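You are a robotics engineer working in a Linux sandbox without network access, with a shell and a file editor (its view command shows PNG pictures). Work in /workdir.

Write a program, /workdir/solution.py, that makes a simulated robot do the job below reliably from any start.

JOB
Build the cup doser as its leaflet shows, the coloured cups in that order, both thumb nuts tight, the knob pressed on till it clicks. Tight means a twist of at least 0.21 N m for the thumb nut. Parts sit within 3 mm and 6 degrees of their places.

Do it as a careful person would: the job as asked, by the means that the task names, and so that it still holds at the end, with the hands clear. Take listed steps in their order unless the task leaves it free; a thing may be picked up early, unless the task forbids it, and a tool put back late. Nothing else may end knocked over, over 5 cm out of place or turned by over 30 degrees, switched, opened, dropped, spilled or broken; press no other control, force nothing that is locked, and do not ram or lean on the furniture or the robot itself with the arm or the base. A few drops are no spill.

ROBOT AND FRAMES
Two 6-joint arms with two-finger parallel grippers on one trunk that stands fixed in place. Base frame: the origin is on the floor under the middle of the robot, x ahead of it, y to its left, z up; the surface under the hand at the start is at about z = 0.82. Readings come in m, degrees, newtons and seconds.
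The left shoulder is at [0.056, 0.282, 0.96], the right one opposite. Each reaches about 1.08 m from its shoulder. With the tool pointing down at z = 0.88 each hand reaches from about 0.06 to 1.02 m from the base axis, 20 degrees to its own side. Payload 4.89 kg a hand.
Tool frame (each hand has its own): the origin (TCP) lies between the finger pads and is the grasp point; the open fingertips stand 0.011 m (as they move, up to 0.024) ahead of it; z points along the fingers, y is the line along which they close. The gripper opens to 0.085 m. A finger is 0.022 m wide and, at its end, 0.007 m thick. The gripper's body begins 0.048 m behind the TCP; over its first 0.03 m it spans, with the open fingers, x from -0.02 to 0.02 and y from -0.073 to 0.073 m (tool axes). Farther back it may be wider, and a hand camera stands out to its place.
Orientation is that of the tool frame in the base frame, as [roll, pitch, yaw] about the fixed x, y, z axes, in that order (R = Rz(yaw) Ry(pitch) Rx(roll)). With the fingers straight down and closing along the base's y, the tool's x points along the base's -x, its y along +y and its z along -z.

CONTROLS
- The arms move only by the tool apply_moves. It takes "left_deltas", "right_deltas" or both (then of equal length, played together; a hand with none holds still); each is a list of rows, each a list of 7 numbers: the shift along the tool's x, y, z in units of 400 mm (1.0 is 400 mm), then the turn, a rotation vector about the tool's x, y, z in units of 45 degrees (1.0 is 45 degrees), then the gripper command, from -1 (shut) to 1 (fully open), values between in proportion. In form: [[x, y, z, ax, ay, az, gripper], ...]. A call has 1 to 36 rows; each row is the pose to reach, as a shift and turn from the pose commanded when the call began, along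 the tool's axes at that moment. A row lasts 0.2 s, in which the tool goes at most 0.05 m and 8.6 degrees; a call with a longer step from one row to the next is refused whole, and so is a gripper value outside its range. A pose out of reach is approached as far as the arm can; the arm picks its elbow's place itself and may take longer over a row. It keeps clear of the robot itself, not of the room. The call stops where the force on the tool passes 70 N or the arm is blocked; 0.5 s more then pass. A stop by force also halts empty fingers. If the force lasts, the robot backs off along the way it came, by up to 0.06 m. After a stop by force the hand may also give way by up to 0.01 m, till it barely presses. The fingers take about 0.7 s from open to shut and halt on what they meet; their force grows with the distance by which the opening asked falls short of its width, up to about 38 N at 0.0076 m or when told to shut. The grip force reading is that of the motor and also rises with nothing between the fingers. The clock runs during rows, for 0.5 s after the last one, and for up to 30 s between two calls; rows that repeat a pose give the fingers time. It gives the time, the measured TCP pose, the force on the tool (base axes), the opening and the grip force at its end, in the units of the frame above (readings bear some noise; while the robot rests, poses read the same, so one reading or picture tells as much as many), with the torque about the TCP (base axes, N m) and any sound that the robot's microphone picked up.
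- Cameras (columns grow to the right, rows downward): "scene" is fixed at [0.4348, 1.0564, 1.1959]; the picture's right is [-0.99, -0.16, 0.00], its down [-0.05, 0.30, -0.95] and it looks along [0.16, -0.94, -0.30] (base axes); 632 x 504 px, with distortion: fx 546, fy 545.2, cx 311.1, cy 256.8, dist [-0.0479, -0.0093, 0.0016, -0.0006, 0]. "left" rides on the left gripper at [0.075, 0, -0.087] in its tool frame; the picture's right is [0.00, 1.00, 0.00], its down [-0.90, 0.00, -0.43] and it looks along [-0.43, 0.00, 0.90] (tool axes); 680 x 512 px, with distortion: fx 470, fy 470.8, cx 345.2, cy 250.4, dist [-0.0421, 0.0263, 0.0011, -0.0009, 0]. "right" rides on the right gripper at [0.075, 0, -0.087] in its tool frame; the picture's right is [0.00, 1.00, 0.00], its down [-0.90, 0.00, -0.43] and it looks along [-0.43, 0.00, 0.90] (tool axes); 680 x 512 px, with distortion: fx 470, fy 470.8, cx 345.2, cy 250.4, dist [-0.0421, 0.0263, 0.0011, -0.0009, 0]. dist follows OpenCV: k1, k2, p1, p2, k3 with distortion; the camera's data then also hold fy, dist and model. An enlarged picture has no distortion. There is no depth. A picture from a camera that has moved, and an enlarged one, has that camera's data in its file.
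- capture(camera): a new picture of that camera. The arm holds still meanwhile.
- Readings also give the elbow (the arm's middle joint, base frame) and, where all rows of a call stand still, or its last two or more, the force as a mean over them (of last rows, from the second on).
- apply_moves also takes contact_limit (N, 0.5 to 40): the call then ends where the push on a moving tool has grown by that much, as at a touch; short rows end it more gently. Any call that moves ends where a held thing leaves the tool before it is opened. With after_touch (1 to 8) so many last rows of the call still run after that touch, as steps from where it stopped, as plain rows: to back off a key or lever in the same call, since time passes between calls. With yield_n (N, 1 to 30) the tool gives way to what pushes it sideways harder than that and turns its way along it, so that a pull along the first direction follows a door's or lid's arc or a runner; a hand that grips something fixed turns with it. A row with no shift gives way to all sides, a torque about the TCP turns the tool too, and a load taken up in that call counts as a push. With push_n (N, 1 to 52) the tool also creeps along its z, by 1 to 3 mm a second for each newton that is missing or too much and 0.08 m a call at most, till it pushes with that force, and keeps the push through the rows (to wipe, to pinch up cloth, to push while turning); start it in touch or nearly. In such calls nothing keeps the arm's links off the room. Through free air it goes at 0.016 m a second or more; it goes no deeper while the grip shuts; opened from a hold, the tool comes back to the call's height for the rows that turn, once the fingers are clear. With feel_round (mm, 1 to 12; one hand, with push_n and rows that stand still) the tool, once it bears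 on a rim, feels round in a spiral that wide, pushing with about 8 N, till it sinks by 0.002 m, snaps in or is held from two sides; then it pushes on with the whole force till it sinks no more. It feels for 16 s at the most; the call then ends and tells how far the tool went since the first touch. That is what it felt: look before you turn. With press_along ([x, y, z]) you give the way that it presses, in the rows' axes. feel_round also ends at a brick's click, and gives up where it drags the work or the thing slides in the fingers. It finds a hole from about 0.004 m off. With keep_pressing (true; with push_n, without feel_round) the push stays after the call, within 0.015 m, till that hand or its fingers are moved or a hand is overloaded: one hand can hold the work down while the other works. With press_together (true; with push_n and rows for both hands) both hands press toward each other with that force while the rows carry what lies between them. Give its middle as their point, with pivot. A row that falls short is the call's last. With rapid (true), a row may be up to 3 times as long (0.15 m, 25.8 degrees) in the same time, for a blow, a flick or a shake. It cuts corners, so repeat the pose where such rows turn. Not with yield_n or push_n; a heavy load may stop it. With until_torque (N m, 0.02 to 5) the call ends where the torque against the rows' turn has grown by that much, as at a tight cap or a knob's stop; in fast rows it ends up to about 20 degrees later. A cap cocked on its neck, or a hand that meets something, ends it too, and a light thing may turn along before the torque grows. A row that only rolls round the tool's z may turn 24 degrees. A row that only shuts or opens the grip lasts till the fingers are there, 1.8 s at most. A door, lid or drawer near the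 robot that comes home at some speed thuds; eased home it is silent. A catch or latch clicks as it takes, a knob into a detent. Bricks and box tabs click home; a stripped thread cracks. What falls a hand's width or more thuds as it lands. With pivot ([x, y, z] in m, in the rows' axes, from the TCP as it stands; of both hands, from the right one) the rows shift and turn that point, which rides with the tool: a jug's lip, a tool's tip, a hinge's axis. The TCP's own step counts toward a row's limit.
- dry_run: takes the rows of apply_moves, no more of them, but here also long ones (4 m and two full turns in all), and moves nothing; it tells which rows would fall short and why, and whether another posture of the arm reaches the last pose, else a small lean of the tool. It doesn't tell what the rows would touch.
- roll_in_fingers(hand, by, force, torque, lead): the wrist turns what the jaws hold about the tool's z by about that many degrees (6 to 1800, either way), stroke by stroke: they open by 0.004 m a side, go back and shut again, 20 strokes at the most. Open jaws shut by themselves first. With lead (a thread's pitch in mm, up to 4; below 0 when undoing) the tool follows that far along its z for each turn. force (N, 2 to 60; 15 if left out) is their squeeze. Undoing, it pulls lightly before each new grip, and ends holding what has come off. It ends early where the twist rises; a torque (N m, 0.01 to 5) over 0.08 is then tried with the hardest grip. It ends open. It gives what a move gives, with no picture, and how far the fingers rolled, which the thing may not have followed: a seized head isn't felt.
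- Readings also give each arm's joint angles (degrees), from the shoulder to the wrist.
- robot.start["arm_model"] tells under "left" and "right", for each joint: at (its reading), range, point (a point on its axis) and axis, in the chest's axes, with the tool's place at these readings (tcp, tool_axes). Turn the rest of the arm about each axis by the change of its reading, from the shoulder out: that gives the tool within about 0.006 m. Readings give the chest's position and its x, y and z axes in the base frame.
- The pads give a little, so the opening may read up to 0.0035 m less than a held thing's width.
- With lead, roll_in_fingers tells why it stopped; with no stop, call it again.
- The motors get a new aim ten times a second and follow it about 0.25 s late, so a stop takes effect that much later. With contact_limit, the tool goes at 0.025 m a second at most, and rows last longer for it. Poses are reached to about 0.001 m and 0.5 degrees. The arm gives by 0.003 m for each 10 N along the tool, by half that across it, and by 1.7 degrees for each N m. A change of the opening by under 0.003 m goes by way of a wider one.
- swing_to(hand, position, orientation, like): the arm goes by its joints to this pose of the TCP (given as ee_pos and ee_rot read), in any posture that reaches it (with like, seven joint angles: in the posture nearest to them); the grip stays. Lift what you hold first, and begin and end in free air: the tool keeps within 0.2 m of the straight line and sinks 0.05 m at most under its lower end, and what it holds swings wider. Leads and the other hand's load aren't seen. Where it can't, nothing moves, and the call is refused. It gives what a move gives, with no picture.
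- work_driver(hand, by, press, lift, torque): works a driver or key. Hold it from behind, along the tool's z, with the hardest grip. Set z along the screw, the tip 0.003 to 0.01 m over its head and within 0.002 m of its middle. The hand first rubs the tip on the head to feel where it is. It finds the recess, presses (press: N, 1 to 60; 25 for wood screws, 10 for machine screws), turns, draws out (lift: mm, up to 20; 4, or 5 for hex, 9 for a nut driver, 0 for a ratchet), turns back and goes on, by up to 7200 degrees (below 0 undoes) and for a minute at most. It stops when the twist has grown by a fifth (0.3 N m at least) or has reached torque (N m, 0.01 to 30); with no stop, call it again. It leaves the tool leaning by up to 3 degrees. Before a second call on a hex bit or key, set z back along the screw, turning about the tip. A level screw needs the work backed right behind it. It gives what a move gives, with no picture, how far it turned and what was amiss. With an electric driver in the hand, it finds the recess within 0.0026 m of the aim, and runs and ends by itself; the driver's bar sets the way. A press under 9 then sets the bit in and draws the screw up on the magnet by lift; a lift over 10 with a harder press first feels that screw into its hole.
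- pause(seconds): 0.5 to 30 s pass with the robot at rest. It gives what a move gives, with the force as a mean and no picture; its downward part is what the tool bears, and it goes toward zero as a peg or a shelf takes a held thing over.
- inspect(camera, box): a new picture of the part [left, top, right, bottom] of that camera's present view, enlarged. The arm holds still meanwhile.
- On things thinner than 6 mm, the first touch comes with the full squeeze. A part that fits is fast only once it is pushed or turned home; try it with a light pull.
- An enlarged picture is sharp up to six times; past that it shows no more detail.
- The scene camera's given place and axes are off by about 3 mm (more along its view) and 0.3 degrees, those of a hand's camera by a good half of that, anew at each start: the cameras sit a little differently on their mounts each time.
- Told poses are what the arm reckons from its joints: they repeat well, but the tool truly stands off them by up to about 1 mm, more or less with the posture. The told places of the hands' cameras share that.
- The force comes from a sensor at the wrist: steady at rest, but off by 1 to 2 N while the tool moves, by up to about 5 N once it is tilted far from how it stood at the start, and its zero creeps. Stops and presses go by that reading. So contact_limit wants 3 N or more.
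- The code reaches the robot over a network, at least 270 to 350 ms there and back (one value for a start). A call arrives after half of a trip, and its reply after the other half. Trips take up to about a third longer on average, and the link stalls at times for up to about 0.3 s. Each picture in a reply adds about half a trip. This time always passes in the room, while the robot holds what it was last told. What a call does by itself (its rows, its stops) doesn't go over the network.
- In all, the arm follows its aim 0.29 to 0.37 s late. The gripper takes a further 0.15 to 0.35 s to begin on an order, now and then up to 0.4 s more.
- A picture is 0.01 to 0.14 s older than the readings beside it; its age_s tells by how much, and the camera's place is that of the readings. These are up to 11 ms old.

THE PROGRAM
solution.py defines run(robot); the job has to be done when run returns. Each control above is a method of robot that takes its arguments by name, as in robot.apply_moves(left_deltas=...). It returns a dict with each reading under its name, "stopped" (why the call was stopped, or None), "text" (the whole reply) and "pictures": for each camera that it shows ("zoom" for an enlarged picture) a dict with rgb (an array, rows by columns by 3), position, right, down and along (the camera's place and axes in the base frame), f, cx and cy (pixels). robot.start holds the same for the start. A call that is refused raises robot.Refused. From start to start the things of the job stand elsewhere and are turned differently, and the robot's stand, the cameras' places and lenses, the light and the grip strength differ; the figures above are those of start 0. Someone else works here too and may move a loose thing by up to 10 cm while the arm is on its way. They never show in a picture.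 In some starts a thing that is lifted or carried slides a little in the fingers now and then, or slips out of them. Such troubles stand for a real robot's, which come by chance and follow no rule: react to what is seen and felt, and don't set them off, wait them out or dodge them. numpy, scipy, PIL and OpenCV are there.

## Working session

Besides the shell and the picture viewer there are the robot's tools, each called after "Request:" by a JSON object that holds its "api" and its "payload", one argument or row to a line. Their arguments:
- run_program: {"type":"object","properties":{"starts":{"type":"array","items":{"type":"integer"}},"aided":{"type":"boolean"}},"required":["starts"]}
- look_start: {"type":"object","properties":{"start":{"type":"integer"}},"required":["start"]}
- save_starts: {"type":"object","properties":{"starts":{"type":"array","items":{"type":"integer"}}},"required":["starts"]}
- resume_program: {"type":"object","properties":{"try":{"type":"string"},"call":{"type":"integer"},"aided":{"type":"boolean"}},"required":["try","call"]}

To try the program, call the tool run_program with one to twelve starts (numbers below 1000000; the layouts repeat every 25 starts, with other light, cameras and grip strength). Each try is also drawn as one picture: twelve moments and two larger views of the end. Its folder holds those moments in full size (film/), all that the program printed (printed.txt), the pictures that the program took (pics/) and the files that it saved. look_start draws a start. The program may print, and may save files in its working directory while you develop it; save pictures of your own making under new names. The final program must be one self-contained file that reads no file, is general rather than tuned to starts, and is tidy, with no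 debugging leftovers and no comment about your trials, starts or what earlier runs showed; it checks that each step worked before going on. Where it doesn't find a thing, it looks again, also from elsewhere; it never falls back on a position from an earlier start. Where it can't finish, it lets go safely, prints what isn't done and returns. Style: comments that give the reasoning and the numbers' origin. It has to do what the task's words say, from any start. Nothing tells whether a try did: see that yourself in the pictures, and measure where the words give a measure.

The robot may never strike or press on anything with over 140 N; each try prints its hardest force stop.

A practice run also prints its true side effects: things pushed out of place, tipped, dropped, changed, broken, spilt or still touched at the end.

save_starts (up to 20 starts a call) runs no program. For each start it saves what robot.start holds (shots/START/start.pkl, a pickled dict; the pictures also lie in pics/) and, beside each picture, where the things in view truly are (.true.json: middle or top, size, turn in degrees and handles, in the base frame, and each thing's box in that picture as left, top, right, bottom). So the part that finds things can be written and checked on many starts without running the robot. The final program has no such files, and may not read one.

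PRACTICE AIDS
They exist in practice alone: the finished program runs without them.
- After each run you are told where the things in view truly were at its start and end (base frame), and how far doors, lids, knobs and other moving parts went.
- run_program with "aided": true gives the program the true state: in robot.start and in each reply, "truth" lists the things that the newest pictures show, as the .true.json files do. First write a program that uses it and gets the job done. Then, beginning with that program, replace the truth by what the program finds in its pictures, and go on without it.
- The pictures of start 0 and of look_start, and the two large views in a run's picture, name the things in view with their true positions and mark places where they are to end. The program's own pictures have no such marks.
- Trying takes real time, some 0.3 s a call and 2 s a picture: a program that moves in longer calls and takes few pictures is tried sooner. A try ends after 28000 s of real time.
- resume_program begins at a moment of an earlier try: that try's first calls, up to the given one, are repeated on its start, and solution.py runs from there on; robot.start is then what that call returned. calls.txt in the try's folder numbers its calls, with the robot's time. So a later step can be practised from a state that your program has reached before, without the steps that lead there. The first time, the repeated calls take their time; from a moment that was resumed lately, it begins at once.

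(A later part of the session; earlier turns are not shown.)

```bash
cd /workdir && cat src/c_vision.py src/d_arm.py
```

```text
# ---------------------------------------------------------------- pictures

def fingertip(gap):
    """How far the fingertips stand ahead of the TCP: 11 mm when open, 24 mm at most, on 57 mm links."""
    return (np.sqrt(57.15 ** 2 - (gap / MM / 2 - 5.9) ** 2) - 32.95) * MM


def ramp(value, none, full):
    return np.clip((value - none) / (full - none), 0, 1)


class Picture:
    """One picture of a hand camera, with the state of that hand."""

    def __init__(self, shot, arm, aim=None):
        self.arm, self.gap = arm, arm.gap
        self.rgb = shot['rgb']
        axes = np.column_stack([shot['right'], shot['down'], shot['along']])
        self.told = pose(shot['position'], Rotation.from_matrix(axes).as_matrix())
        self.told_tool = shifted(arm.T, -arm.bias)
        self.focal = np.array([shot['f'], shot.get('fy', shot['f'])])
        self.centre = np.array([shot['cx'], shot['cy']])
        self.lens = shot.get('dist', np.zeros(5))
        self.aim = carry(self.told, [0, 0, 0.33]) if aim is None else aim
        # An edge is to count by its contrast, whatever the light; the 25 damps grain in the dark.
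        smooth = cv2.GaussianBlur(self.rgb.astype(np.float32) + 25, (0, 0), 0.9)
        self.tone = np.log(smooth)
        # The slopes of the logarithm peak on an edge's dark side, so these are divided by its bright side instead.
        bright = cv2.blur(cv2.dilate(smooth, None, iterations=4), (3, 3))
        self.slopes = [cv2.Sobel(smooth, cv2.CV_32F, dx, 1 - dx, scale=0.125) / bright for dx in (1, 0)]
        # Most of a picture is plain, so its median slope is the grain.
        self.faint = 0.006 + 3 * float(np.median(np.linalg.norm(self.slopes[0], axis=-1)))
        self.fingers = np.zeros(self.rgb.shape[:2], np.uint8)
        tip, inner = fingertip(self.gap), self.gap / 2 - 0.5 * MM
        for side in (-1, 1):
            corners = [(x * half, side * (inner + y * thick), z) for x in (-1, 1) for y in (0, 1)
                       for half, thick, z in ((0.0125, 0.009, tip + 0.0015), (0.014, 0.018, tip - 0.03),
                                              (0.021, 0.04, tip - 0.05))]
            self.fingers |= self.covered_by(carry(self.tool, corners))

    def likeness(self):
        """For each colour of the kit, how like it each pixel is, from 0 to 1.

        The limits lie between the values that parts, board and bench show once the
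        base's white plate is made neutral.
        """
        rgb = cv2.GaussianBlur(self.rgb.astype(np.float32), (0, 0), 1.0) / self.arm.white.astype(np.float32)
        red, green, blue = np.moveaxis(np.log(rgb + 10), -1, 0)
        warm, sunny, light = red - green, green - blue, (red + green + blue) / 3
        grey = ramp(np.abs(warm), 0.17, 0.1) * ramp(np.abs(sunny), 0.2, 0.12)
        gold = warm / np.maximum(sunny, 0.05)
        return {
            'red': ramp(warm, 0.25, 0.5) * ramp(sunny, 0.45, 0.25),
            'yellow': ramp(sunny, 0.3, 0.55) * ramp(warm, -0.2, -0.08) * ramp(gold, 0.24, 0.16),
            'brass': ramp(sunny, 0.15, 0.3) * ramp(gold, 0.12, 0.2) * ramp(gold, 0.9, 0.6),
            'green': ramp(warm, -0.2, -0.35) * ramp(sunny, 0.02, 0.15),
            'navy': ramp(sunny, -0.19, -0.27) * ramp(warm, -0.32, -0.24),
            'black': grey * ramp(light, 4.75, 4.35),
            'white': grey * ramp(light, 4.8, 5.15),
            'metal': grey}

    def rough_edges(self):
        """Widened edges at about a pixel to the millimetre, in 8 maps by direction, and the scale."""
        shrink = min(1.0, 1100 / self.scale(self.aim))
        tone = cv2.resize(self.tone, None, fx=shrink, fy=shrink, interpolation=cv2.INTER_AREA)
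        gx, gy = (cv2.Sobel(tone, cv2.CV_32F, dx, 1 - dx, scale=0.125) for dx in (1, 0))
        seen = cv2.resize(cv2.dilate(self.fingers, None), tone.shape[1::-1], interpolation=cv2.INTER_NEAREST) == 0
        maps = []
        for angle in np.arange(8) * np.pi / 8:
            c, s = np.float32([np.cos(angle), np.sin(angle)])
            true = np.maximum(np.linalg.norm(gx * c + gy * s, axis=-1) - np.linalg.norm(gy * c - gx * s, axis=-1), 0)
            clear = cv2.GaussianBlur(cv2.dilate(true ** 2 / (true ** 2 + 0.028 ** 2), None), (0, 0), 1.0)
            # An expected edge that is missing counts against a pose; a hidden one does not count.
            maps.append(np.pad((clear - 0.3) * seen, 1))
        return np.array(maps), shrink

    @property
    def tool(self):
        return shifted(self.told_tool, self.arm.bias)

    @property
    def camera(self):
        return shifted(self.told @ self.arm.mount, self.arm.bias)

    @property
    def eye(self):
        return self.camera[:3, 3]

    def project(self, points):
        p = carry(inverse(self.camera), points)
        # Far outside the picture the lens formula folds back; the clip keeps such points out.
        x, y = np.moveaxis(np.clip(p[..., :2] / np.maximum(p[..., 2:], 0.005), -1.3, 1.3), -1, 0)
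        k1, k2, p1, p2, k3 = self.lens
        r2 = x * x + y * y
        radial = 1 + r2 * (k1 + r2 * (k2 + r2 * k3))
        bent = [x * radial + 2 * p1 * x * y + p2 * (r2 + 2 * x * x),
                y * radial + p1 * (r2 + 2 * y * y) + 2 * p2 * x * y]
        return np.stack(bent, axis=-1) * self.focal + self.centre

    def scale(self, point):
        """Pixels to the metre at a point."""
        return self.focal[0] / max(carry(inverse(self.camera), point)[2], 0.02)

    @staticmethod
    def sample(image, pixels, beyond=0):
        pixels = np.atleast_2d(pixels).astype(np.float32)
        flat = pixels if pixels.ndim == 3 else pixels[None]
        values = cv2.remap(image, flat, None, cv2.INTER_LINEAR, borderValue=(beyond,) * 3)
        return values if pixels.ndim == 3 else values[0]

    def covered_by(self, points):
        mask = np.zeros(self.rgb.shape[:2], np.uint8)
        outline = cv2.convexHull(np.round(self.project(points) * 8).astype(np.int32))
        return cv2.fillConvexPoly(mask, outline, 1, shift=3)

    def shows(self, points):
        """Which points lie in the picture and not behind a finger?"""
        pixels = self.project(points)
        inside = ((pixels > 3) & (pixels < np.array(self.rgb.shape[1::-1]) - 4)).all(axis=-1)
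        between = np.abs(carry(inverse(self.tool), points)[..., 1]) < self.gap / 2 + 0.5 * MM
        return inside & (between | (self.sample(self.fingers, pixels) == 0))

    def flat(self, image, frame, xs, ys):
        """The image laid on the plane z = 0 of a frame: rows along x, columns along y."""
        points = carry(frame, np.stack(np.meshgrid(xs, ys, [0.0], indexing='ij'), axis=-1)[:, :, 0])
        return self.sample(image, self.project(points)), self.shows(points)


def outline(picture, thing, others=()):
    """Points and directions of those edges of a thing that the picture should show."""
    points, tangents = thing.shape.edges(carry(inverse(thing.T), picture.eye))
    points, tangents = carry(thing.T, points), tangents @ thing.T[:3, :3].T
    seen = picture.shows(points)
    sight = unit(picture.eye - thing.middle)
    for other in others:
        to_other = other.middle - thing.middle
        if other is thing or np.linalg.norm(np.cross(to_other, sight)) > other.shape.size + thing.shape.size:
            continue
        if seen.any():
            back = inverse(other.T)
            seen[seen] = ~other.shape.hides(carry(back, points[seen]), carry(back, picture.eye))
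    return points[seen], tangents[seen]


def find_edges(picture, points, tangents, reach):
    """Look across each expected edge, up to reach either way, for the real one.

    Gives the direction of the search, how far along it the edge lies, and its
    clearness from 0 to 1.
    """
    across = unit(np.cross(tangents, points - picture.eye))
    pixels = picture.project(points)
    stride = (picture.project(points + 0.1 * MM * across) - pixels) / (0.1 * MM)
    scale = np.maximum(np.linalg.norm(stride, axis=1), 1.0)
    dx, dy = (stride / scale[:, None]).T[:, :, None, None]
    span = max(reach * np.median(scale), 1.2)
    steps = np.arange(-np.ceil(2 * span) - 1, np.ceil(2 * span) + 2) / 2
    path = pixels[:, None] + steps[:, None] * (stride / scale[:, None])[:, None]
    gx, gy = (picture.sample(slope, path) for slope in picture.slopes)
    strength = np.linalg.norm(gx * dx + gy * dy, axis=-1)
    skew = np.linalg.norm(gy * dx - gx * dy, axis=-1)
    left, mid, right = strength[:, :-2], strength[:, 1:-1], strength[:, 2:]
    true = np.maximum(mid - 1.5 * skew[:, 1:-1], 0) * ((mid >= left) & (mid > right))
    merit = np.sqrt(true) * np.exp(-(steps[1:-1] / span) ** 2)
    best = np.arange(len(points)), merit.argmax(axis=1)
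    bend = np.minimum(left[best] - 2 * mid[best] + right[best], -1e-9)
    offset = steps[1:-1][best[1]] + np.clip(0.25 * (left[best] - right[best]) / bend, -0.25, 0.25)
    return across, offset / scale, true[best] ** 2 / (true[best] ** 2 + picture.faint ** 2)


def edge_equations(picture, thing, others, reach):
    """Points, search directions, misses and weights of a thing's edges in a picture."""
    points, tangents = outline(picture, thing, others)
    if len(points) < 4:
        return np.zeros((0, 3)), np.zeros((0, 3)), np.zeros(0), np.zeros(0)
    across, miss, clear = find_edges(picture, points, tangents, reach)
    pixel = 1 / picture.scale(thing.middle)
    # Neighbouring points err together, so each counts as good to a pixel and 0.3 mm only.
    weight = clear / (1 + (miss / max(0.4 * reach, 0.5 * pixel)) ** 2) / (pixel ** 2 + (0.3 * MM) ** 2)
    return points, across, miss, weight


def fit(thing, pictures, slack, axes=np.eye(3), others=(), reach=3 * MM, swell=1e-6):
    """Move a thing till its edges lie on those in the pictures.

    slack tells how far it may be off along (mm) and about (degrees) the given axes, and
    swell by what share it may look larger or smaller than its shape.
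    """
    spread = np.concatenate([np.multiply(slack[:3], MM), np.radians(slack[3:]), [swell]])
    frame = np.eye(7)
    frame[:6, :6] = np.kron(np.eye(2), axes)
    prior = frame @ np.diag(1 / spread ** 2) @ frame.T
    moved = np.zeros(7)
    for width in np.geomspace(reach, 0.5 * MM, 6).tolist() + [0.5 * MM]:
        normal, pull, middle = prior.copy(), -prior @ moved, thing.middle
        for picture in pictures:
            points, across, miss, weight = edge_equations(picture, thing, others, width)
            arms = points - middle
            rows = np.column_stack([across, np.cross(arms, across), (arms * across).sum(axis=1)])
            normal += rows.T @ (rows * weight[:, None])
            pull += rows.T @ (miss * weight)
        step = np.linalg.solve(normal, pull)[:6]
        moved[:6] += step
        thing.T = nudged(thing.T, step, middle)
    return thing


def calibrate(arm, base, pictures):
    """Find how the camera really sits on the hand, from views of the base from several sides."""
    # The mount is good to about 1.7 mm and 0.17 degrees; the base stands level.
    spread = np.concatenate([[0.02] * 3, np.radians([0.05, 0.05, 5]), [0.002] * 3, np.radians([0.2] * 3)])
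    prior, moved = np.diag(1 / spread ** 2), np.zeros(12)
    for width in np.geomspace(5 * MM, 0.6 * MM, 8):
        normal, pull, middle = prior.copy(), -prior @ moved, base.middle
        for picture in pictures:
            points, across, miss, weight = edge_equations(picture, base, (), width)
            axes = picture.camera[:3, :3]
            rows = np.hstack([across, np.cross(points - middle, across),
                              -across @ axes, -np.cross(points - picture.eye, across) @ axes])
            normal += rows.T @ (rows * weight[:, None])
            pull += rows.T @ (miss * weight)
        step = np.linalg.solve(normal, pull)
        moved += step
        base.T = nudged(base.T, step[:6], middle)
        arm.mount = arm.mount @ nudged(np.eye(4), step[6:], np.zeros(3))


def edge_share(thing, pictures, others=()):
    """The share of a thing's expected edges that the pictures show, and their number per picture."""
    clearness, views = [np.zeros(0)], 0
    for picture in pictures:
        points, tangents = outline(picture, thing, others)
        if len(points) >= 12:
            _, miss, clear = find_edges(picture, points, tangents, 0.7 * MM)
            tolerance = 0.5 * MM + 0.6 / picture.scale(thing.middle)
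            clearness.append(clear * np.exp(-(miss / tolerance) ** 4))
            views += 1
    clearness = np.concatenate(clearness)
    return (clearness.mean(), len(clearness) / views) if views else (0.0, 0)


def white_of(base, pictures):
    """The colour cast of a camera, read off the base's white plate."""
    points = carry(base.T, ring(0.045, 24) * [1, 1.8, 1])
    white = np.median([picture.sample(picture.rgb, picture.project(points)) for picture in pictures], axis=(0, 1))
    return white / white.mean()


# ---------------------------------------------------------------- arms

OPEN = 0.085
CAMERA = np.array([0.075, 0, -0.087])      # in the tool's axes
CAMERA_ALONG = np.array([-0.431, 0, 0.902])


class Arm:
    """One arm with its gripper and camera."""

    def __init__(self, robot, name):
        self.robot, self.name = robot, name
        self.side = 1 if name == 'left' else -1
        self.mount = np.eye(4)  # the camera's true pose in its told one
        self.white = np.ones(3)  # its colour cast
        self.bias = np.zeros(3)  # added to the told places, so that both arms agree on the base's
        self.opening = OPEN  # as ordered
        self.load, self.grasp = None, None  # the part in the hand, and its pose in the tool's axes
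        self.lens = robot.start['pictures'][name]
        self.note(robot.start)
        # Link lengths, from the points that the robot's model gives on the joints' axes.
        model = robot.start['arm_model'][name]
        point, across = np.array(model['point']), np.array(model['axis'][1])
        self.shoulder = point[0] + robot.start['chest position']
        self.offset = (point[6] - point[0]) @ across
        self.upper, self.fore = (np.linalg.norm(np.cross(point[j] - point[i], across)) for i, j in ((1, 3), (3, 4)))
        self.wrist = abs((point[6] - point[5]) @ model['axis'][5])
        self.hand = (model['tcp'] - point[5]) @ np.array(model['tool_axes'][2])
        self.hand_limit = model['range'][6][1]

    def note(self, reply):
        self.reply = reply
        self.T = pose(reply[self.name + '_ee_pos'] + self.bias, turn('xyz', reply[self.name + '_ee_rot']))
        self.gap = min(reply[self.name + '_finger_gap'], OPEN)
        self.force = np.array(reply[self.name + '_ft_force'])
        if self.load:
            self.load.T = self.T @ self.grasp
        return reply

    def links(self, poses):
        """For tool poses: which are in easy reach, and where the elbow and the wrist's joints lie."""
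        along = poses[:, :3, 2]
        wrist = poses[:, :3, 3] - self.hand * along
        out = wrist - self.shoulder
        level = np.maximum(np.hypot(out[:, 0], out[:, 1]), 0.2)
        swing = np.arctan2(out[:, 1], out[:, 0]) - np.arcsin(self.offset / level)
        ahead = np.column_stack([np.cos(swing), np.sin(swing), 0 * swing])
        across = np.cross(UP, ahead)
        link = np.cross(along, across)
        knuckle = wrist - self.wrist * unit(link)
        span = knuckle - self.offset * across - self.shoulder
        length = np.linalg.norm(span, axis=1, keepdims=True)
        foot = (length ** 2 + self.upper ** 2 - self.fore ** 2) / (2 * length)
        rise = np.sqrt(np.maximum(self.upper ** 2 - foot ** 2, 0))
        elbow = self.shoulder + foot * unit(span) + rise * np.cross(unit(span), across)
        # The last joint reads 0 with the camera on the side of the wrist's link. It has to get
        # to its angle without passing its limit as the yaw goes there from 0.
        roll = np.degrees(np.arctan2(np.sum(np.cross(poses[:, :3, 0], unit(link)) * along, axis=1),
                                     -np.sum(poses[:, :3, 0] * unit(link), axis=1)))
        plain = np.degrees(swing - np.arctan2(-poses[:, 0, 1], poses[:, 1, 1]))
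        roll = plain + wrapped(roll - plain)
        easy = ((length[:, 0] < self.upper + self.fore - 0.008) & (length[:, 0] > 0.25)
                & (np.linalg.norm(link, axis=1) > 0.38) & (np.abs(roll) < self.hand_limit - 8))
        return easy, elbow, knuckle - self.offset * across, knuckle, wrist

    def reaches(self, *poses):
        return bool(self.links(np.array(poses))[0].all())

    def row(self, T, origin):
        step = inverse(origin) @ T
        spin = Rotation.from_matrix(step[:3, :3]).as_rotvec(degrees=True)
        return [*(step[:3, 3] / 0.4).tolist(), *(spin / 45).tolist(), 2 * float(self.opening) / OPEN - 1]

    def play(self, rows, **options):
        reply = self.note(self.robot.apply_moves(**{self.name + '_deltas': rows}, **options))
        if self.load and ('left the tool' in str(reply['stopped']) or self.gap < 8 * MM):
            part, self.load = self.load, None
            part.lose()
            raise Mishap('the %s slipped out of the fingers' % part.shape.name)
        return reply

    def move(self, *stations, pace=0.04, **options):
        """Go through poses, at most pace a row. Tells whether nothing stopped the move."""
        path = way_through([self.T, *stations], pace)
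        path += [path[-1]] * (1 if options else 2)  # the arm follows 0.3 s late
        origin = self.T
        while path:
            # A call takes 36 rows, and a rotation vector must stay under half a turn.
            count = next((i for i, T in enumerate(path[:36]) if np.trace(origin[:3, :3].T @ T[:3, :3]) < -0.7), 36)
            if self.play([self.row(T, origin) for T in path[:count]], **options)['stopped']:
                return False
            origin, path = path[:count][-1], path[count:]
        return True

    def grip(self, opening):
        """Order an opening and wait for the fingers."""
        self.opening = min(opening, OPEN)
        return self.play([self.row(self.T, self.T)] * 3)

    def look(self, at=None, radius=None):
        """A picture; given a ball, an enlarged one of just that."""
        if at is None:
            return Picture(self.robot.capture(camera=self.name)['pictures'][self.name], self)
        lens = self.lens
        rows, columns = lens['rgb'].shape[:2]
        p = carry(inverse(self.T), at) - CAMERA
        depth = max(p @ CAMERA_ALONG, 0.03)
        middle = np.array([p[1], p @ np.cross(CAMERA_ALONG, [0, 1, 0])]) * lens['f'] / depth
        size = np.array([columns, rows])
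        half = size / 2 * np.clip(2 * radius * lens['f'] / depth / rows, 0.2, 1)
        middle = np.clip(middle + [lens['cx'], lens['cy']], half, size - half)
        box = np.concatenate([middle - half, middle + half]).round().astype(int).tolist()
        return Picture(self.robot.inspect(camera=self.name, box=box)['pictures']['zoom'], self, at)


def way_through(stations, pace):
    """Poses, one a row, that start and end gently. The yaw never passes through 180 degrees."""
    states = np.array([[*T[:3, 3], *tool_angles(T)] for T in stations])
    steps = np.diff(states, axis=0)
    # A row may turn by 8.6 degrees.
    rows = np.maximum(np.linalg.norm(steps[:, :3], axis=1) / pace, np.abs(steps[:, 3:]).sum(axis=1) / 7.5)
    marks = np.concatenate([[0], np.cumsum(rows + 1e-6)])
    speeds = np.ones(int(marks[-1]) + 2)
    speeds[[0, -1]] = 0.5
    times = np.cumsum(speeds) / speeds.sum() * marks[-1]
    path = np.column_stack([np.interp(times, marks, column) for column in states.T])
    return [pose(state[:3], tool_axes(*state[3:])) for state in path]


def viewpoint(target, distance, yaw, pitch):
    """The tool pose from which the camera looks straight at a target."""
    axes = tool_axes(yaw, pitch)
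    return pose(target - axes @ (CAMERA + distance * CAMERA_ALONG), axes)
```

```bash
cd /workdir && cat src/e_bench.py src/f_find.py
```

```text
# ---------------------------------------------------------------- the bench

FAR = 0.04


def finger_points(gap):
    """Points on both fingers, in the tool's axes. They thicken towards their roots."""
    sections = ((0, 11, 7.5), (9, 11, 8), (18, 11, 10), (29, 12, 16), (40, 16, 25), (52, 20, 32))
    return np.array([(x * half * MM, side * (gap / 2 + y * thick * MM), fingertip(gap) - back * MM)
                     for back, half, thick in sections
                     for x in (-1, 0, 1) for y in (0, 1) for side in (-1, 1)])


# Balls (x, y, z, radius) that enclose the hand from its palm to the wrist, in the tool's axes.
HAND_BALLS = MM * np.array(
    [(0, y, z, 21) for y in (-53, -27, 0, 27, 53) for z in (-69, -95)]
    + [(0, 0, z, 43) for z in (-112, -140, -170)] + [(0, 0, z, 48) for z in (-205, -242, -270)]
    + [(50, 0, -115, 18), (80, 0, -100, 28)])


class Bench:
    """Where everything stands."""

    def __init__(self, base):
        self.base = base
        self.ground = Thing(GROUND, base.T)
        self.fixtures = [Thing(shape, base.T) for shape in FIXTURES] + [Thing(LEAFLET, base.T @ LEAFLET_POSE)]
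        self.parts = [Thing(kind) for kind in
                      (COLLAR, WHEEL, *CUP.values(), *CUP.values(), SPACER, SPACER, BRIDGE, NUT, NUT, KNOB, THROAT)]
        self.built = []

    def at(self, x, y, z=0):
        """A point given in millimetres in the base's axes."""
        return carry(self.ground.T, np.array([x, y, z]) * MM)

    def things(self, without=None):
        return [self.base] + [p for p in self.parts if p.T is not None and p is not without]

    def room(self, points, without=None, radius=0.0, ground=True):
        """How far points are from anything else; more than FAR is not told apart."""
        least = np.full(points.shape[:-1], FAR + np.max(radius))
        if not points.size:
            return least
        low, high = points.reshape(-1, 3).min(axis=0), points.reshape(-1, 3).max(axis=0)
        for thing in self.things(without) + self.fixtures + [self.ground] * ground:
            hull = carry(thing.T, thing.shape.hull)
            first, last = hull.min(axis=0) - least.max(), hull.max(axis=0) + least.max()
            if (first < high).all() and (last > low).all():
                near = ((points > first) & (points < last)).all(axis=-1)
                least[near] = np.minimum(least[near], thing.shape.distance(carry(inverse(thing.T), points[near])))
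        return np.minimum(least - radius, FAR)

    def arm_room(self, arm, poses, without=None):
        """For tool poses, the room round the hand (without fingers) and the arm; -1 out of reach."""
        easy, elbow, outer, knuckle, wrist = arm.links(poses)
        joints = [a + share * (b - a) for a, b, shares in (
            (wrist, knuckle, (0.5, 1, 1.15)), (knuckle, outer, (0.5, 1, 1.15)), (outer, elbow, (0.15, 0.3, 0.5)))
            for share in shares]
        balls = np.concatenate([placed(poses, HAND_BALLS[:, :3]), np.stack(joints, axis=1)], axis=1)
        radius = np.concatenate([HAND_BALLS[:, 3], np.full(len(joints), 0.052)])
        room = np.full(len(poses), -1.0)
        room[easy] = self.room(balls[easy], without, radius).min(axis=1)
        return room

    def finger_room(self, poses, gap, without=None, ground=True):
        return self.room(placed(poses, finger_points(gap)), without, ground=ground).min(axis=1)

    def height(self, points, without=None):
        """The height of what a part would rest on at these places: bench, board, base, wheel or bridge."""
        x, y, _ = np.moveaxis(carry(inverse(self.ground.T), points) / MM, -1, 0)
        on_board = (x > BOARD_X[0]) & (x < BOARD_X[1]) & (y > BOARD_Y[0]) & (y < BOARD_Y[1])
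        z = self.ground.T[2, 3] + np.where(on_board, BOARD_Z, BENCH_Z) * MM
        for thing in self.things(without):
            if thing.shape in (BASE, WHEEL, BRIDGE):
                x, y, _ = np.moveaxis(carry(inverse(thing.T), points), -1, 0)
                if thing.shape is WHEEL:
                    over, top = np.hypot(x, y) < WHEEL.hull[:, 0].max(), 8 * MM
                else:
                    (_, length), (_, width), (_, top) = thing.shape.blocks[0]
                    over = (np.abs(x) < length) & (np.abs(y) < width)
                z = np.where(over, np.maximum(z, thing.T[2, 3] + top), z)
        return z


def placed(poses, points):
    """Points carried by each of many poses."""
    return np.einsum('nij,mj->nmi', poses[:, :3, :3], points) + poses[:, None, :3, 3]


# ---------------------------------------------------------------- finding things

PITCH = 2 * MM  # of the views from above


def from_above(pictures, image_of, frame, xs, ys):
    """The pictures laid on the plane z = 0 of a frame, one layer each; NaN where one sees nothing."""
    layers = []
    for picture in pictures:
        view, seen = picture.flat(image_of(picture), frame, xs, ys)
        view[~seen] = np.nan
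        layers.append(view)
    return np.array(layers)


def merged(layers):
    """The mean of the layers that see a place; elsewhere the mean of all."""
    count = np.isfinite(layers).sum(axis=0)
    return np.where(count > 0, np.nansum(layers, axis=0) / np.maximum(count, 1), np.nanmean(layers)).astype(np.float32)


def base_look(x, y):
    look = np.zeros(x.shape + (3,))
    look[(np.abs(x) < 74) & (np.abs(y) < 125)] = 1
    look[np.hypot(x - OUTLET[0], y - OUTLET[1]) < OUTLET[3]] = -1
    look[(x > STRIPE[0]) & (x < STRIPE[1]) & (y > STRIPE[2]) & (y < STRIPE[3])] = (1, -1, -1)
    return look, (np.abs(x) < 80) & (np.abs(y) < 131)


def wheel_look(x, y):
    holes = np.any([np.hypot(x - a, y - b) < 12.85 for a, b in CUP_HOLES], axis=0)
    return (np.hypot(x, y) < 72) - 2.0 * holes, np.hypot(x, y) < 80


def bridge_look(x, y):
    holes = (np.hypot(x, y + CUP_CIRCLE) < 10.4) | (np.hypot(x, y) < 6.6)
    return ((np.abs(x) < 21) & (np.abs(y) < 122)) - 1.0 * holes, (np.abs(x) < 29) & (np.abs(y) < 130)


def spot(pictures, image_of, frame, look_of, yaws):
    """The pose in the plane z = 0 of a frame at which a flat pattern matches best."""
    half = 68
    xs, ys = np.arange(-150, 200) * PITCH, np.arange(-340, 340) * PITCH
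    view = merged(from_above(pictures, image_of, frame, xs, ys))
    # A trace of ripple keeps the match defined where the view is blank.
    view += np.random.default_rng(0).normal(0, 0.03, view.shape).astype(np.float32)
    offsets = np.arange(-half, half + 1) * PITCH / MM
    grid = np.stack(np.meshgrid(offsets, offsets, indexing='ij'), axis=-1)
    found = []
    for yaw in yaws:
        look, mask = look_of(*np.moveaxis(grid @ turn('z', yaw)[:2, :2], -1, 0))
        match = cv2.matchTemplate(view, look.astype(np.float32), cv2.TM_CCOEFF_NORMED, mask=mask.astype(np.uint8))
        _, value, _, (column, row) = cv2.minMaxLoc(np.nan_to_num(match, posinf=0))
        found.append((value, frame @ pose([xs[row + half], ys[column + half], 0], turn('z', yaw))))
    return max(found, key=lambda item: item[0])[1]


def find_flat(bench, kind, pictures):
    """The wheel or the bridge where it matches best, and how well (0 to 1)."""
    if kind is WHEEL:
        T = spot(pictures, lambda p: p.tone.mean(axis=-1), shifted(bench.ground.T, (BOARD_Z + 8) * MM * UP),
                 wheel_look, range(-30, 30, 6))
        options = [T]
    else:
        T = spot(pictures, lambda p: p.likeness['navy'], bench.ground.T, bridge_look, range(-90, 90, 4))
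        options = [T, T @ pose(axes=turn('z', 180))]
    found = []
    for T, z in itertools.product(options, (BENCH_Z, BOARD_Z, BOARD_Z + 12)):  # the last: on the bridge's rests
        thing = Thing(kind, pose([T[0, 3], T[1, 3], bench.at(0, 0, z)[2]], T[:3, :3]))
        fit(thing, pictures, (10, 10, 2, 2, 2, 5), reach=5 * MM)
        found.append((thing, edge_share(thing, pictures)[0]))
    return max(found, key=lambda item: item[1])


def edge_tensor(picture):
    """The products of the slopes, scaled so that faint edges count as much as bold ones."""
    gx, gy = picture.slopes
    terms = np.stack([(a * b).sum(axis=-1) for a, b in ((gx, gx), (gy, gy), (gx, gy))], axis=-1)
    return cv2.GaussianBlur(terms / (terms[..., :1] + terms[..., 1:2] + (2 * picture.faint) ** 2), (0, 0), 1.5)


def suspects(bench, kind, pictures, count, without=None):
    """Places where there is most sign of a kind that no known thing accounts for."""
    metal = kind.colour == 'metal'

    def evidence(picture):
        free = 1 - picture.fingers
        for thing in bench.things(without):
            if thing.shape.size < 0.06 or metal:
                free &= 1 - picture.covered_by(carry(thing.T, thing.shape.hull))
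        free = cv2.erode(free, None, iterations=5 if metal else 2)
        return edge_tensor(picture) * free[..., None] if metal else picture.likeness[kind.colour] * free

    frame = shifted(bench.ground.T, -8 * MM * UP)
    xs, ys = np.arange(-50, 180) * PITCH, np.arange(-320, 321) * PITCH
    points = carry(frame, np.stack(np.meshgrid(xs, ys, [0.0], indexing='ij'), axis=-1)[:, :, 0])
    free = ~((xs[:, None] > 0.229) & (ys > -0.16))  # the leaflet stands there, and then the bench ends
    for shape in FIXTURES:
        free &= shape.distance(carry(inverse(bench.ground.T), points)) > 5 * MM
    if kind.colour == 'black':  # so is the floor in the shadow before the bench
        free[xs < -0.085] = False
    if metal:  # the print on the board's label is all edges
        free[np.ix_(xs < -0.048, (ys > 0.3) & (ys < 0.435))] = False
    layers = from_above(pictures, evidence, frame, xs, ys)
    seen, sigma = np.isfinite(layers), 0.55 * kind.size / PITCH
    layers[:, ~free] = 0
    if metal:
        # Metal has the grey of the bench. It is told by edges that run every way; straight ones do not count.
        pooled = [cv2.GaussianBlur(np.nan_to_num(layer), (0, 0), sigma) for layer in layers]
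        xx, yy, xy = np.moveaxis(pooled, -1, 0)
        layers, seen = 4 * (xx + yy - np.hypot(xx - yy, 2 * xy)), seen[..., 0]
    view = (np.where(seen, layers, 0).sum(axis=0) / np.maximum(seen.sum(axis=0), 1)).astype(np.float32)
    if not metal:
        # A blob of the part's size curves down every way; a long edge or a wide area does not.
        smooth = cv2.GaussianBlur(view, (0, 0), sigma)
        xx, yy, xy = (cv2.Sobel(smooth, cv2.CV_32F, *by, scale=sigma ** 2 / 4) for by in ((2, 0), (0, 2), (1, 1)))
        view = -(xx + yy) - 0.7 * np.hypot(xx - yy, 2 * xy)
    view[~free] = 0
    places = []
    while len(places) < count and view.max() > 0.02:
        row, column = np.unravel_index(view.argmax(), view.shape)
        places.append(points[row, column])
        cv2.circle(view, (int(column), int(row)), int((kind.size + 4 * MM) / PITCH), 0, -1)
    return places


def colour_match(thing, pictures):
    """How well a thing's outline is filled with its colour, and holds all of it (0 to 1)."""
    values, kind = [], thing.shape
    for picture in pictures:
        if picture.shows(thing.middle[None])[0]:
            body = picture.covered_by(carry(thing.T, kind.hull))
            away = cv2.distanceTransform(1 - body, cv2.DIST_L2, 3) / picture.scale(thing.middle)
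            like, free = picture.likeness[kind.colour], picture.fingers == 0
            halo = (away > 1.5 * MM) & (away < 7 * MM) & free
            spill = like[halo].mean() if halo.any() and kind.colour not in ('metal', 'white') else 0
            values.append(min(like[(body > 0) & free].sum() / max((body * free).sum(), 1) / 0.7, 1) * (1 - spill))
    return float(np.mean(values)) if values else 0.0


def resting_heights(bench, kind, axes, places, without):
    """The heights of a part's middle when it is let down at these places."""
    hull = (kind.hull - kind.middle) @ axes.T
    return (bench.height(places[:, None] + hull, without) - hull[:, 2]).max(axis=1)


def recognise(bench, kind, near, pictures, spread, without=None):
    """The pose of a round part near a point that the pictures bear out best, and how well (0 to 1)."""
    pictures = [p for p in pictures if p.shows(near[None])[0]]
    offsets = np.arange(-spread, spread + 1e-6, 2 * MM)
    places = near + np.array([(x, y, 0) for x in offsets for y in offsets])
    others = bench.things(without)

    def best_place(axes):
        middles = places.copy()
        middles[:, 2] = resting_heights(bench, kind, axes, places, without)
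        centre = np.array([near[0], near[1], np.median(middles[:, 2])])
        thing, total = Thing(kind, pose(centre - axes @ kind.middle, axes)), np.zeros(len(places))
        for picture in pictures:
            points, tangents = kind.edges(carry(inverse(thing.T), picture.eye))
            points = carry(thing.T, points)
            pixels = picture.project(points)
            dx, dy = (picture.project(points + MM * tangents @ axes.T) - pixels).T
            direction = np.round(np.arctan2(dx, -dy) * 8 / np.pi).astype(int) % 8
            maps, shrink = picture.rough_edges
            moved = pixels + (picture.project(middles) - picture.project(centre))[:, None]
            index = np.clip((moved + 0.5) * shrink + 1, 0, np.array(maps.shape[:0:-1]) - 1).astype(int)
            total += maps[direction, index[..., 1], index[..., 0]].sum(axis=1) / np.sqrt(len(points))
        return total.max(), pose(middles[total.argmax()] - axes @ kind.middle, axes)

    def judged(T):
        thing = fit(Thing(kind, T), pictures, (4, 4, 2, 8, 8, 8), others=others, reach=2.5 * MM)
        share, count = edge_share(thing, pictures, others)
        rests = resting_heights(bench, kind, thing.T[:3, :3], thing.middle + ring(3 * MM, 6), without)
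        aloft = max(rests.min() - thing.middle[2], thing.middle[2] - rests.max(), 1.5 * MM) - 1.5 * MM
        match = colour_match(thing, pictures) / (1 + (aloft / (5 * MM)) ** 2)
        # Of two poses that fit equally well, the one that explains more edges is the better.
        return (share - 0.3) * np.sqrt(count) * match, thing, share * match

    def best_of(leans, yaw_step, keep):
        found = []
        for angle in leans:
            if angle <= 90 or not kind.two_ended:
                yaws = range(0, 360, yaw_step) if angle % 180 else [0]
                rough = sorted((best_place(turn('z', yaw) @ turn('y', angle)) for yaw in yaws), key=lambda r: -r[0])
                found += rough[:1] + [r for r in rough if r[1][:3, 2] @ rough[0][1][:3, 2] < 0][:1]
        return [judged(T) for _, T in sorted(found, key=lambda r: -r[0])[:keep]]

    if not pictures:
        return None, 0.0
    found = best_of((0, 180, kind.lying), 15, 4)
    # On a step, such as the board's edge, a part may lean at any angle.
    if np.ptp(bench.height(near + ring(spread + kind.size / 2, 12), without)) > 0:
        found += best_of((15, 30, 45, 60, 105, 135, 160), 30, 4)
    return max(found, key=lambda item: item[0])[1:]
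```

```bash
cd /workdir && cat src/g_plan.py
```

```text
# ---------------------------------------------------------------- planning

PAD_HALF, PAD_LENGTH = 11 * MM, 35 * MM
PITCHES = (-36, 72)  # beyond these the camera or the wrist meets the bench
LEAST_ROOM = 1.6 * MM  # what the pictures and the arm may be off by together
RELEASE = 8 * MM  # by how much the fingers open to let go


class Hold:
    """One way to hold a part: the tool's pose in the part's axes, and the width between the pads."""

    def __init__(self, tool, width, tilt, cost):
        self.tool, self.width, self.tilt, self.cost = tool, width, tilt, cost


@functools.lru_cache(None)
def holds(kind):
    """All good ways to hold a part, but for turns about its axis. Tilt is the tool's angle to that axis."""
    if kind is BRIDGE:  # across its middle
        width = np.ptp(kind.blocks[0][0])
        return [Hold(pose(UP * (fingertip(width) - depth), tool_axes(90)), width, 0, -100 * depth)
                for depth in (4 * MM, -2.5 * MM)]
    side = kind.turned[0][1]
    heights = np.arange(0.25 * MM, kind.height, 0.5 * MM)
    radii = np.interp(heights, side[:, 1], side[:, 0])
    found = []
    for tilt, z, depth in itertools.product(
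            range(-180, 180, 10), np.arange(kind.height - 3 * MM, 2 * MM, -2.5 * MM), (3 * MM, 5 * MM, 8 * MM)):
        axes = tool_axes(0, tilt)
        along, across = (heights - z) * axes[2, 2] - depth, (heights - z) * axes[2, 0]
        between = (along < 0) & (along > -PAD_LENGTH) & (np.abs(across) < PAD_HALF)
        width = 2 * radii[between].max()
        touched = heights[between & (2 * radii > width - 0.3 * MM)]
        if width > 0.06 or np.ptp(touched) < 6 * MM or (depth != 5 * MM and abs(axes[2, 2]) > 0.8):
            continue
        tool = pose(z * UP - (fingertip(width) - depth) * axes[:, 2], axes)
        # Nothing but the pads may touch the part.
        fingers = kind.distance(carry(tool, finger_points(width + 6 * MM))).min()
        hand = (kind.distance(carry(tool, HAND_BALLS[:, :3])) - HAND_BALLS[:, 3]).min()
        if min(fingers, hand) > 2.4 * MM:
            # A long line of touch keeps the part from swivelling; near the pad's end it may slip out.
            shallow = np.interp(-along[np.isin(heights, touched)].min(), [3 * MM, 7 * MM, 14 * MM], [2, 0.5, 0])
            found.append(Hold(tool, width, tilt, np.interp(np.ptp(touched), [6 * MM, 16 * MM], [1, 0]) + shallow))
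    return found


def spins(kind):
    return np.array([pose(axes=turn('z', angle)) for angle in range(0, 360, 180 if kind is BRIDGE else 10)])


def awkwardness(arm, poses):
    """A cost for each tool pose; infinite where it is out of reach or leans too far."""
    yaw, pitch, roll = tool_angles(poses)
    cost = np.abs(yaw) / 300 + np.abs(pitch) / 80 + np.abs(roll) / 25
    allowed = (pitch > PITCHES[0]) & (pitch < PITCHES[1]) & (np.abs(roll) < 26) & (np.abs(yaw) < 172)
    return np.where(allowed & arm.links(poses)[0], cost, np.inf)


def way_in(poses):
    """For tool poses, the steepest way along which the open fingers slide past a part."""
    closing = poses[..., :3, 1]
    return unit(UP - closing * closing[..., 2:])


def tightness(bench, arm, part, poses, width, opening):
    """A cost for each tool pose by the room there and on the way down to it; infinite if there is too little."""
    room = np.full(len(poses), FAR)
    for rise in (0, 0.012, 0.026, 0.05):
        left = room > LEAST_ROOM
        stations = poses[left].copy()
        stations[:, :3, 3] += rise * way_in(stations)
        # The hand and the arm are less well known than the fingers, so they need more room.
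        least = np.minimum(room[left], bench.arm_room(arm, stations, part) - 3 * MM)
        for gap in (opening, width)[:1 if rise else 2]:
            fits = least > LEAST_ROOM
            least[fits] = np.minimum(least[fits], bench.finger_room(stations[fits], gap, part))
        room[left] = least
    return np.interp(room, [LEAST_ROOM, 4 * MM, 8 * MM, 20 * MM], [2.5, 0.9, 0.25, 0], np.inf)


def best_pose(bench, arm, part, poses, costs, width, play):
    """Of many tool poses the cheapest that has room, as cost, index and opening."""
    costs, best = costs + awkwardness(arm, poses), (np.inf, None, None)
    order = np.argsort(costs)
    for start in range(0, len(order), 72):
        batch = order[start:start + 72]
        batch = batch[costs[batch] < best[0]]
        for extra, penalty in play:
            batch = batch[costs[batch] + penalty < best[0]]
            if len(batch):
                opening = min(width + extra, OPEN)
                total = costs[batch] + penalty + tightness(bench, arm, part, poses[batch], width, opening)
                best = min(best, (total.min(), batch[total.argmin()], opening), key=lambda item: item[0])
    return best


class Plan:
    """Which arm takes a part how, and the part's and the tool's poses where it is to go."""

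    def __init__(self, cost, arm, hold, opening, start, take, put):
        self.cost, self.arm, self.hold, self.opening = cost, arm, hold, opening
        self.start, self.take = start, take  # the start may have a two-ended part the other way up
        self.goal, self.put = put @ inverse(take) @ start, put


def plan_carry(bench, arms, part, goals, tilts=(-180, 180)):
    """The best plan to bring a part to one of some (cost, pose) goals, or None. Arms come with costs too."""
    kind, best = part.shape, None
    ends = [part.T]
    if kind.two_ended:
        ends.append(part.T @ pose(kind.height * UP, turn('x', 180)))
    goal_costs, goal_poses = (np.array(column) for column in zip(*goals))
    turns = np.array([pose(axes=turn('z', angle)) for angle in range(0, 360, kind.period or 10)])
    options = []
    for (arm_cost, arm), T, hold in itertools.product(arms, ends, holds(kind)):
        if tilts[0] <= hold.tilt <= tilts[1]:
            # Turn a leaning part's holds so that one of them closes level.
            level = pose(axes=turn('z', np.degrees(np.arctan2(T[2, 1], T[2, 0])))) if not kind.period else np.eye(4)
            grips = level @ spins(kind) @ hold.tool
            least = awkwardness(arm, T @ grips).min()
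            if least < np.inf:
                puts = (goal_poses[:, None] @ turns @ hold.tool).reshape(-1, 4, 4)
                least += 0 if kind.period else (awkwardness(arm, puts) + np.repeat(goal_costs, len(turns))).min()
            options.append((arm_cost + hold.cost + abs(hold.tilt) / 100, least, arm, T, hold, grips))
    for cost, least, arm, T, hold, grips in sorted(options, key=lambda option: option[0] + option[1]):
        if not cost + least < (best.cost - 0.3 if best else np.inf):
            break
        # The turn in the hand matters only for a part that is not round.
        for group in (grips[:, None] if kind.period else [grips]):
            take_cost, index, opening = best_pose(
                bench, arm, part, T @ group, 0, hold.width, ((18 * MM, 0), (11 * MM, 0.5), (7 * MM, 1.5)))
            if cost + take_cost >= (best.cost if best else np.inf):
                continue
            puts = (goal_poses[:, None] @ turns @ (group[index] if kind.period else hold.tool)).reshape(-1, 4, 4)
            swing = np.abs(wrapped(np.degrees(np.arctan2(puts[:, 1, 1], puts[:, 0, 1])
                                              - np.arctan2(*(T @ group[index])[1::-1, 1])))) / 600
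            put_cost, chosen, _ = best_pose(
                bench, arm, part, puts, np.repeat(goal_costs, len(turns)) + swing, hold.width, ((RELEASE, 0),))
            if cost + take_cost + put_cost < (best.cost if best else np.inf):
                best = Plan(cost + take_cost + put_cost, arm, hold, opening, T, T @ group[index], puts[chosen])
    return best


def free_spots(bench, part, towards, count=5):
    """Level places with room for a part and the fingers, as (cost, point on the ground)."""
    spots = np.array([bench.at(x, side * y) for x in range(-30, 131, 16) for y in range(170, 480, 16)
                      for side in (-1, 1)])
    heights = bench.height(spots[:, None] + ring(part.shape.size + 12 * MM, 12), part)
    spots[:, 2] = heights.max(axis=1)
    level = (np.ptp(heights, axis=1) == 0) & (spots[:, 2] < bench.at(0, 0, BOARD_Z + 1)[2])
    room = bench.room(spots + 8 * MM * UP, part, part.shape.size, ground=False)
    costs = np.where(level & (room > 12 * MM), 40 * (FAR - room), np.inf)
    costs += 4 * np.linalg.norm(spots - towards, axis=1) + 3 * np.abs(spots[:, 0] - bench.at(20, 0)[0])
    found = []
    while len(found) < count and np.isfinite(costs.min()):
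        found.append((costs.min(), spots[costs.argmin()]))
        costs[np.linalg.norm(spots - found[-1][1], axis=1) < 0.06] = np.inf
    return found


def resting_on(kind, spot, axes):
    """The pose of a part, so turned, whose middle is over a spot and which touches the ground there."""
    return pose(spot - axes @ kind.middle - ((kind.hull - kind.middle) @ axes.T)[:, 2].min() * UP, axes)


def plan_regrasp(bench, arms, part, towards):
    """A plan to set a part down better: upright if that can be done, else lying so that it can be stood up."""
    kind, spots = part.shape, free_spots(bench, part, towards)
    if not spots:
        return None
    plan = plan_carry(bench, arms, part, [(cost, resting_on(kind, spot, np.eye(3))) for cost, spot in spots])
    if plan or kind.period:
        return plan
    # To stand it up, the hand leans to the part's upper end; there is most room towards the robot.
    return plan_carry(bench, arms, part, [
        (cost + abs(yaw - 180) / 90, resting_on(kind, spot, turn('z', yaw) @ turn('y', kind.lying)))
        for cost, spot in spots for yaw in range(90, 271, 30)])


def plan_set_aside(bench, arm):
    """The pose in which to set the held part down as it is held: upright if that can be done. Or None."""
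    part = arm.load
    goals = [(cost + penalty, resting_on(part.shape, spot, turn('z', yaw) @ turn('y', angle)) @ spin)
             for cost, spot in free_spots(bench, part, part.middle)
             for penalty, angle, yaws in ((0, 0, [0]), (5, part.shape.lying, range(0, 360, 30)))
             for yaw in yaws for spin in spins(part.shape)]
    if not goals:
        return None
    costs, poses = (np.array(column) for column in zip(*goals))
    index = best_pose(bench, arm, part, poses @ inverse(arm.grasp), costs, arm.gap, ((RELEASE, 0),))[1]
    return None if index is None else poses[index]


def plan_route(bench, arm, goal):
    """Poses for the tool to go through to a goal, or None."""
    start, load = arm.T, arm.load
    points = np.vstack([finger_points(arm.gap), finger_points(max(arm.gap, arm.opening))])
    if load:
        points = np.vstack([points, carry(arm.grasp, load.shape.skin)])

    def room(stations):
        path = np.array([start] + way_through([start, *stations], 0.015))
        rooms = np.minimum(bench.arm_room(arm, path, load), bench.room(placed(path, points), load).min(axis=1))
        # Near its ends a way cannot have more room than they have.
        for end in (0, -1):
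            away = np.linalg.norm(path[:, :3, 3] - path[end, :3, 3], axis=1)
            rooms[(away < 0.03) & (rooms > max(rooms[end] - MM, 0))] = FAR
        return rooms.min()

    def over(T, height, pull, share):
        yaw, pitch, roll = tool_angles(T)
        inward = unit((arm.shoulder - T[:3, 3]) * [1, 1, 0])
        return pose(T[:3, 3] + pull * inward + max(height - T[2, 3], 0) * UP, tool_axes(yaw, share * pitch, share * roll))

    routes = [[goal]]
    for share, pull, height in itertools.product((1, 0), (0, 0.06, 0.14), (0.09, 0.12, 0.16, 0.21, 0.28)):
        height += bench.base.T[2, 3]
        routes.append([over(start, min(height, start[2, 3] + 0.03), 0, 1), over(start, height, pull, share),
                       over(goal, height, pull, share), over(goal, min(height, goal[2, 3] + 0.03), 0, 1), goal])
    rated = []
    for route in routes:
        rated.append((room(route), route))
        if rated[-1][0] > 0.02:
            break
    least, route = max(rated, key=lambda item: item[0])
    return route if least > LEAST_ROOM else None
```

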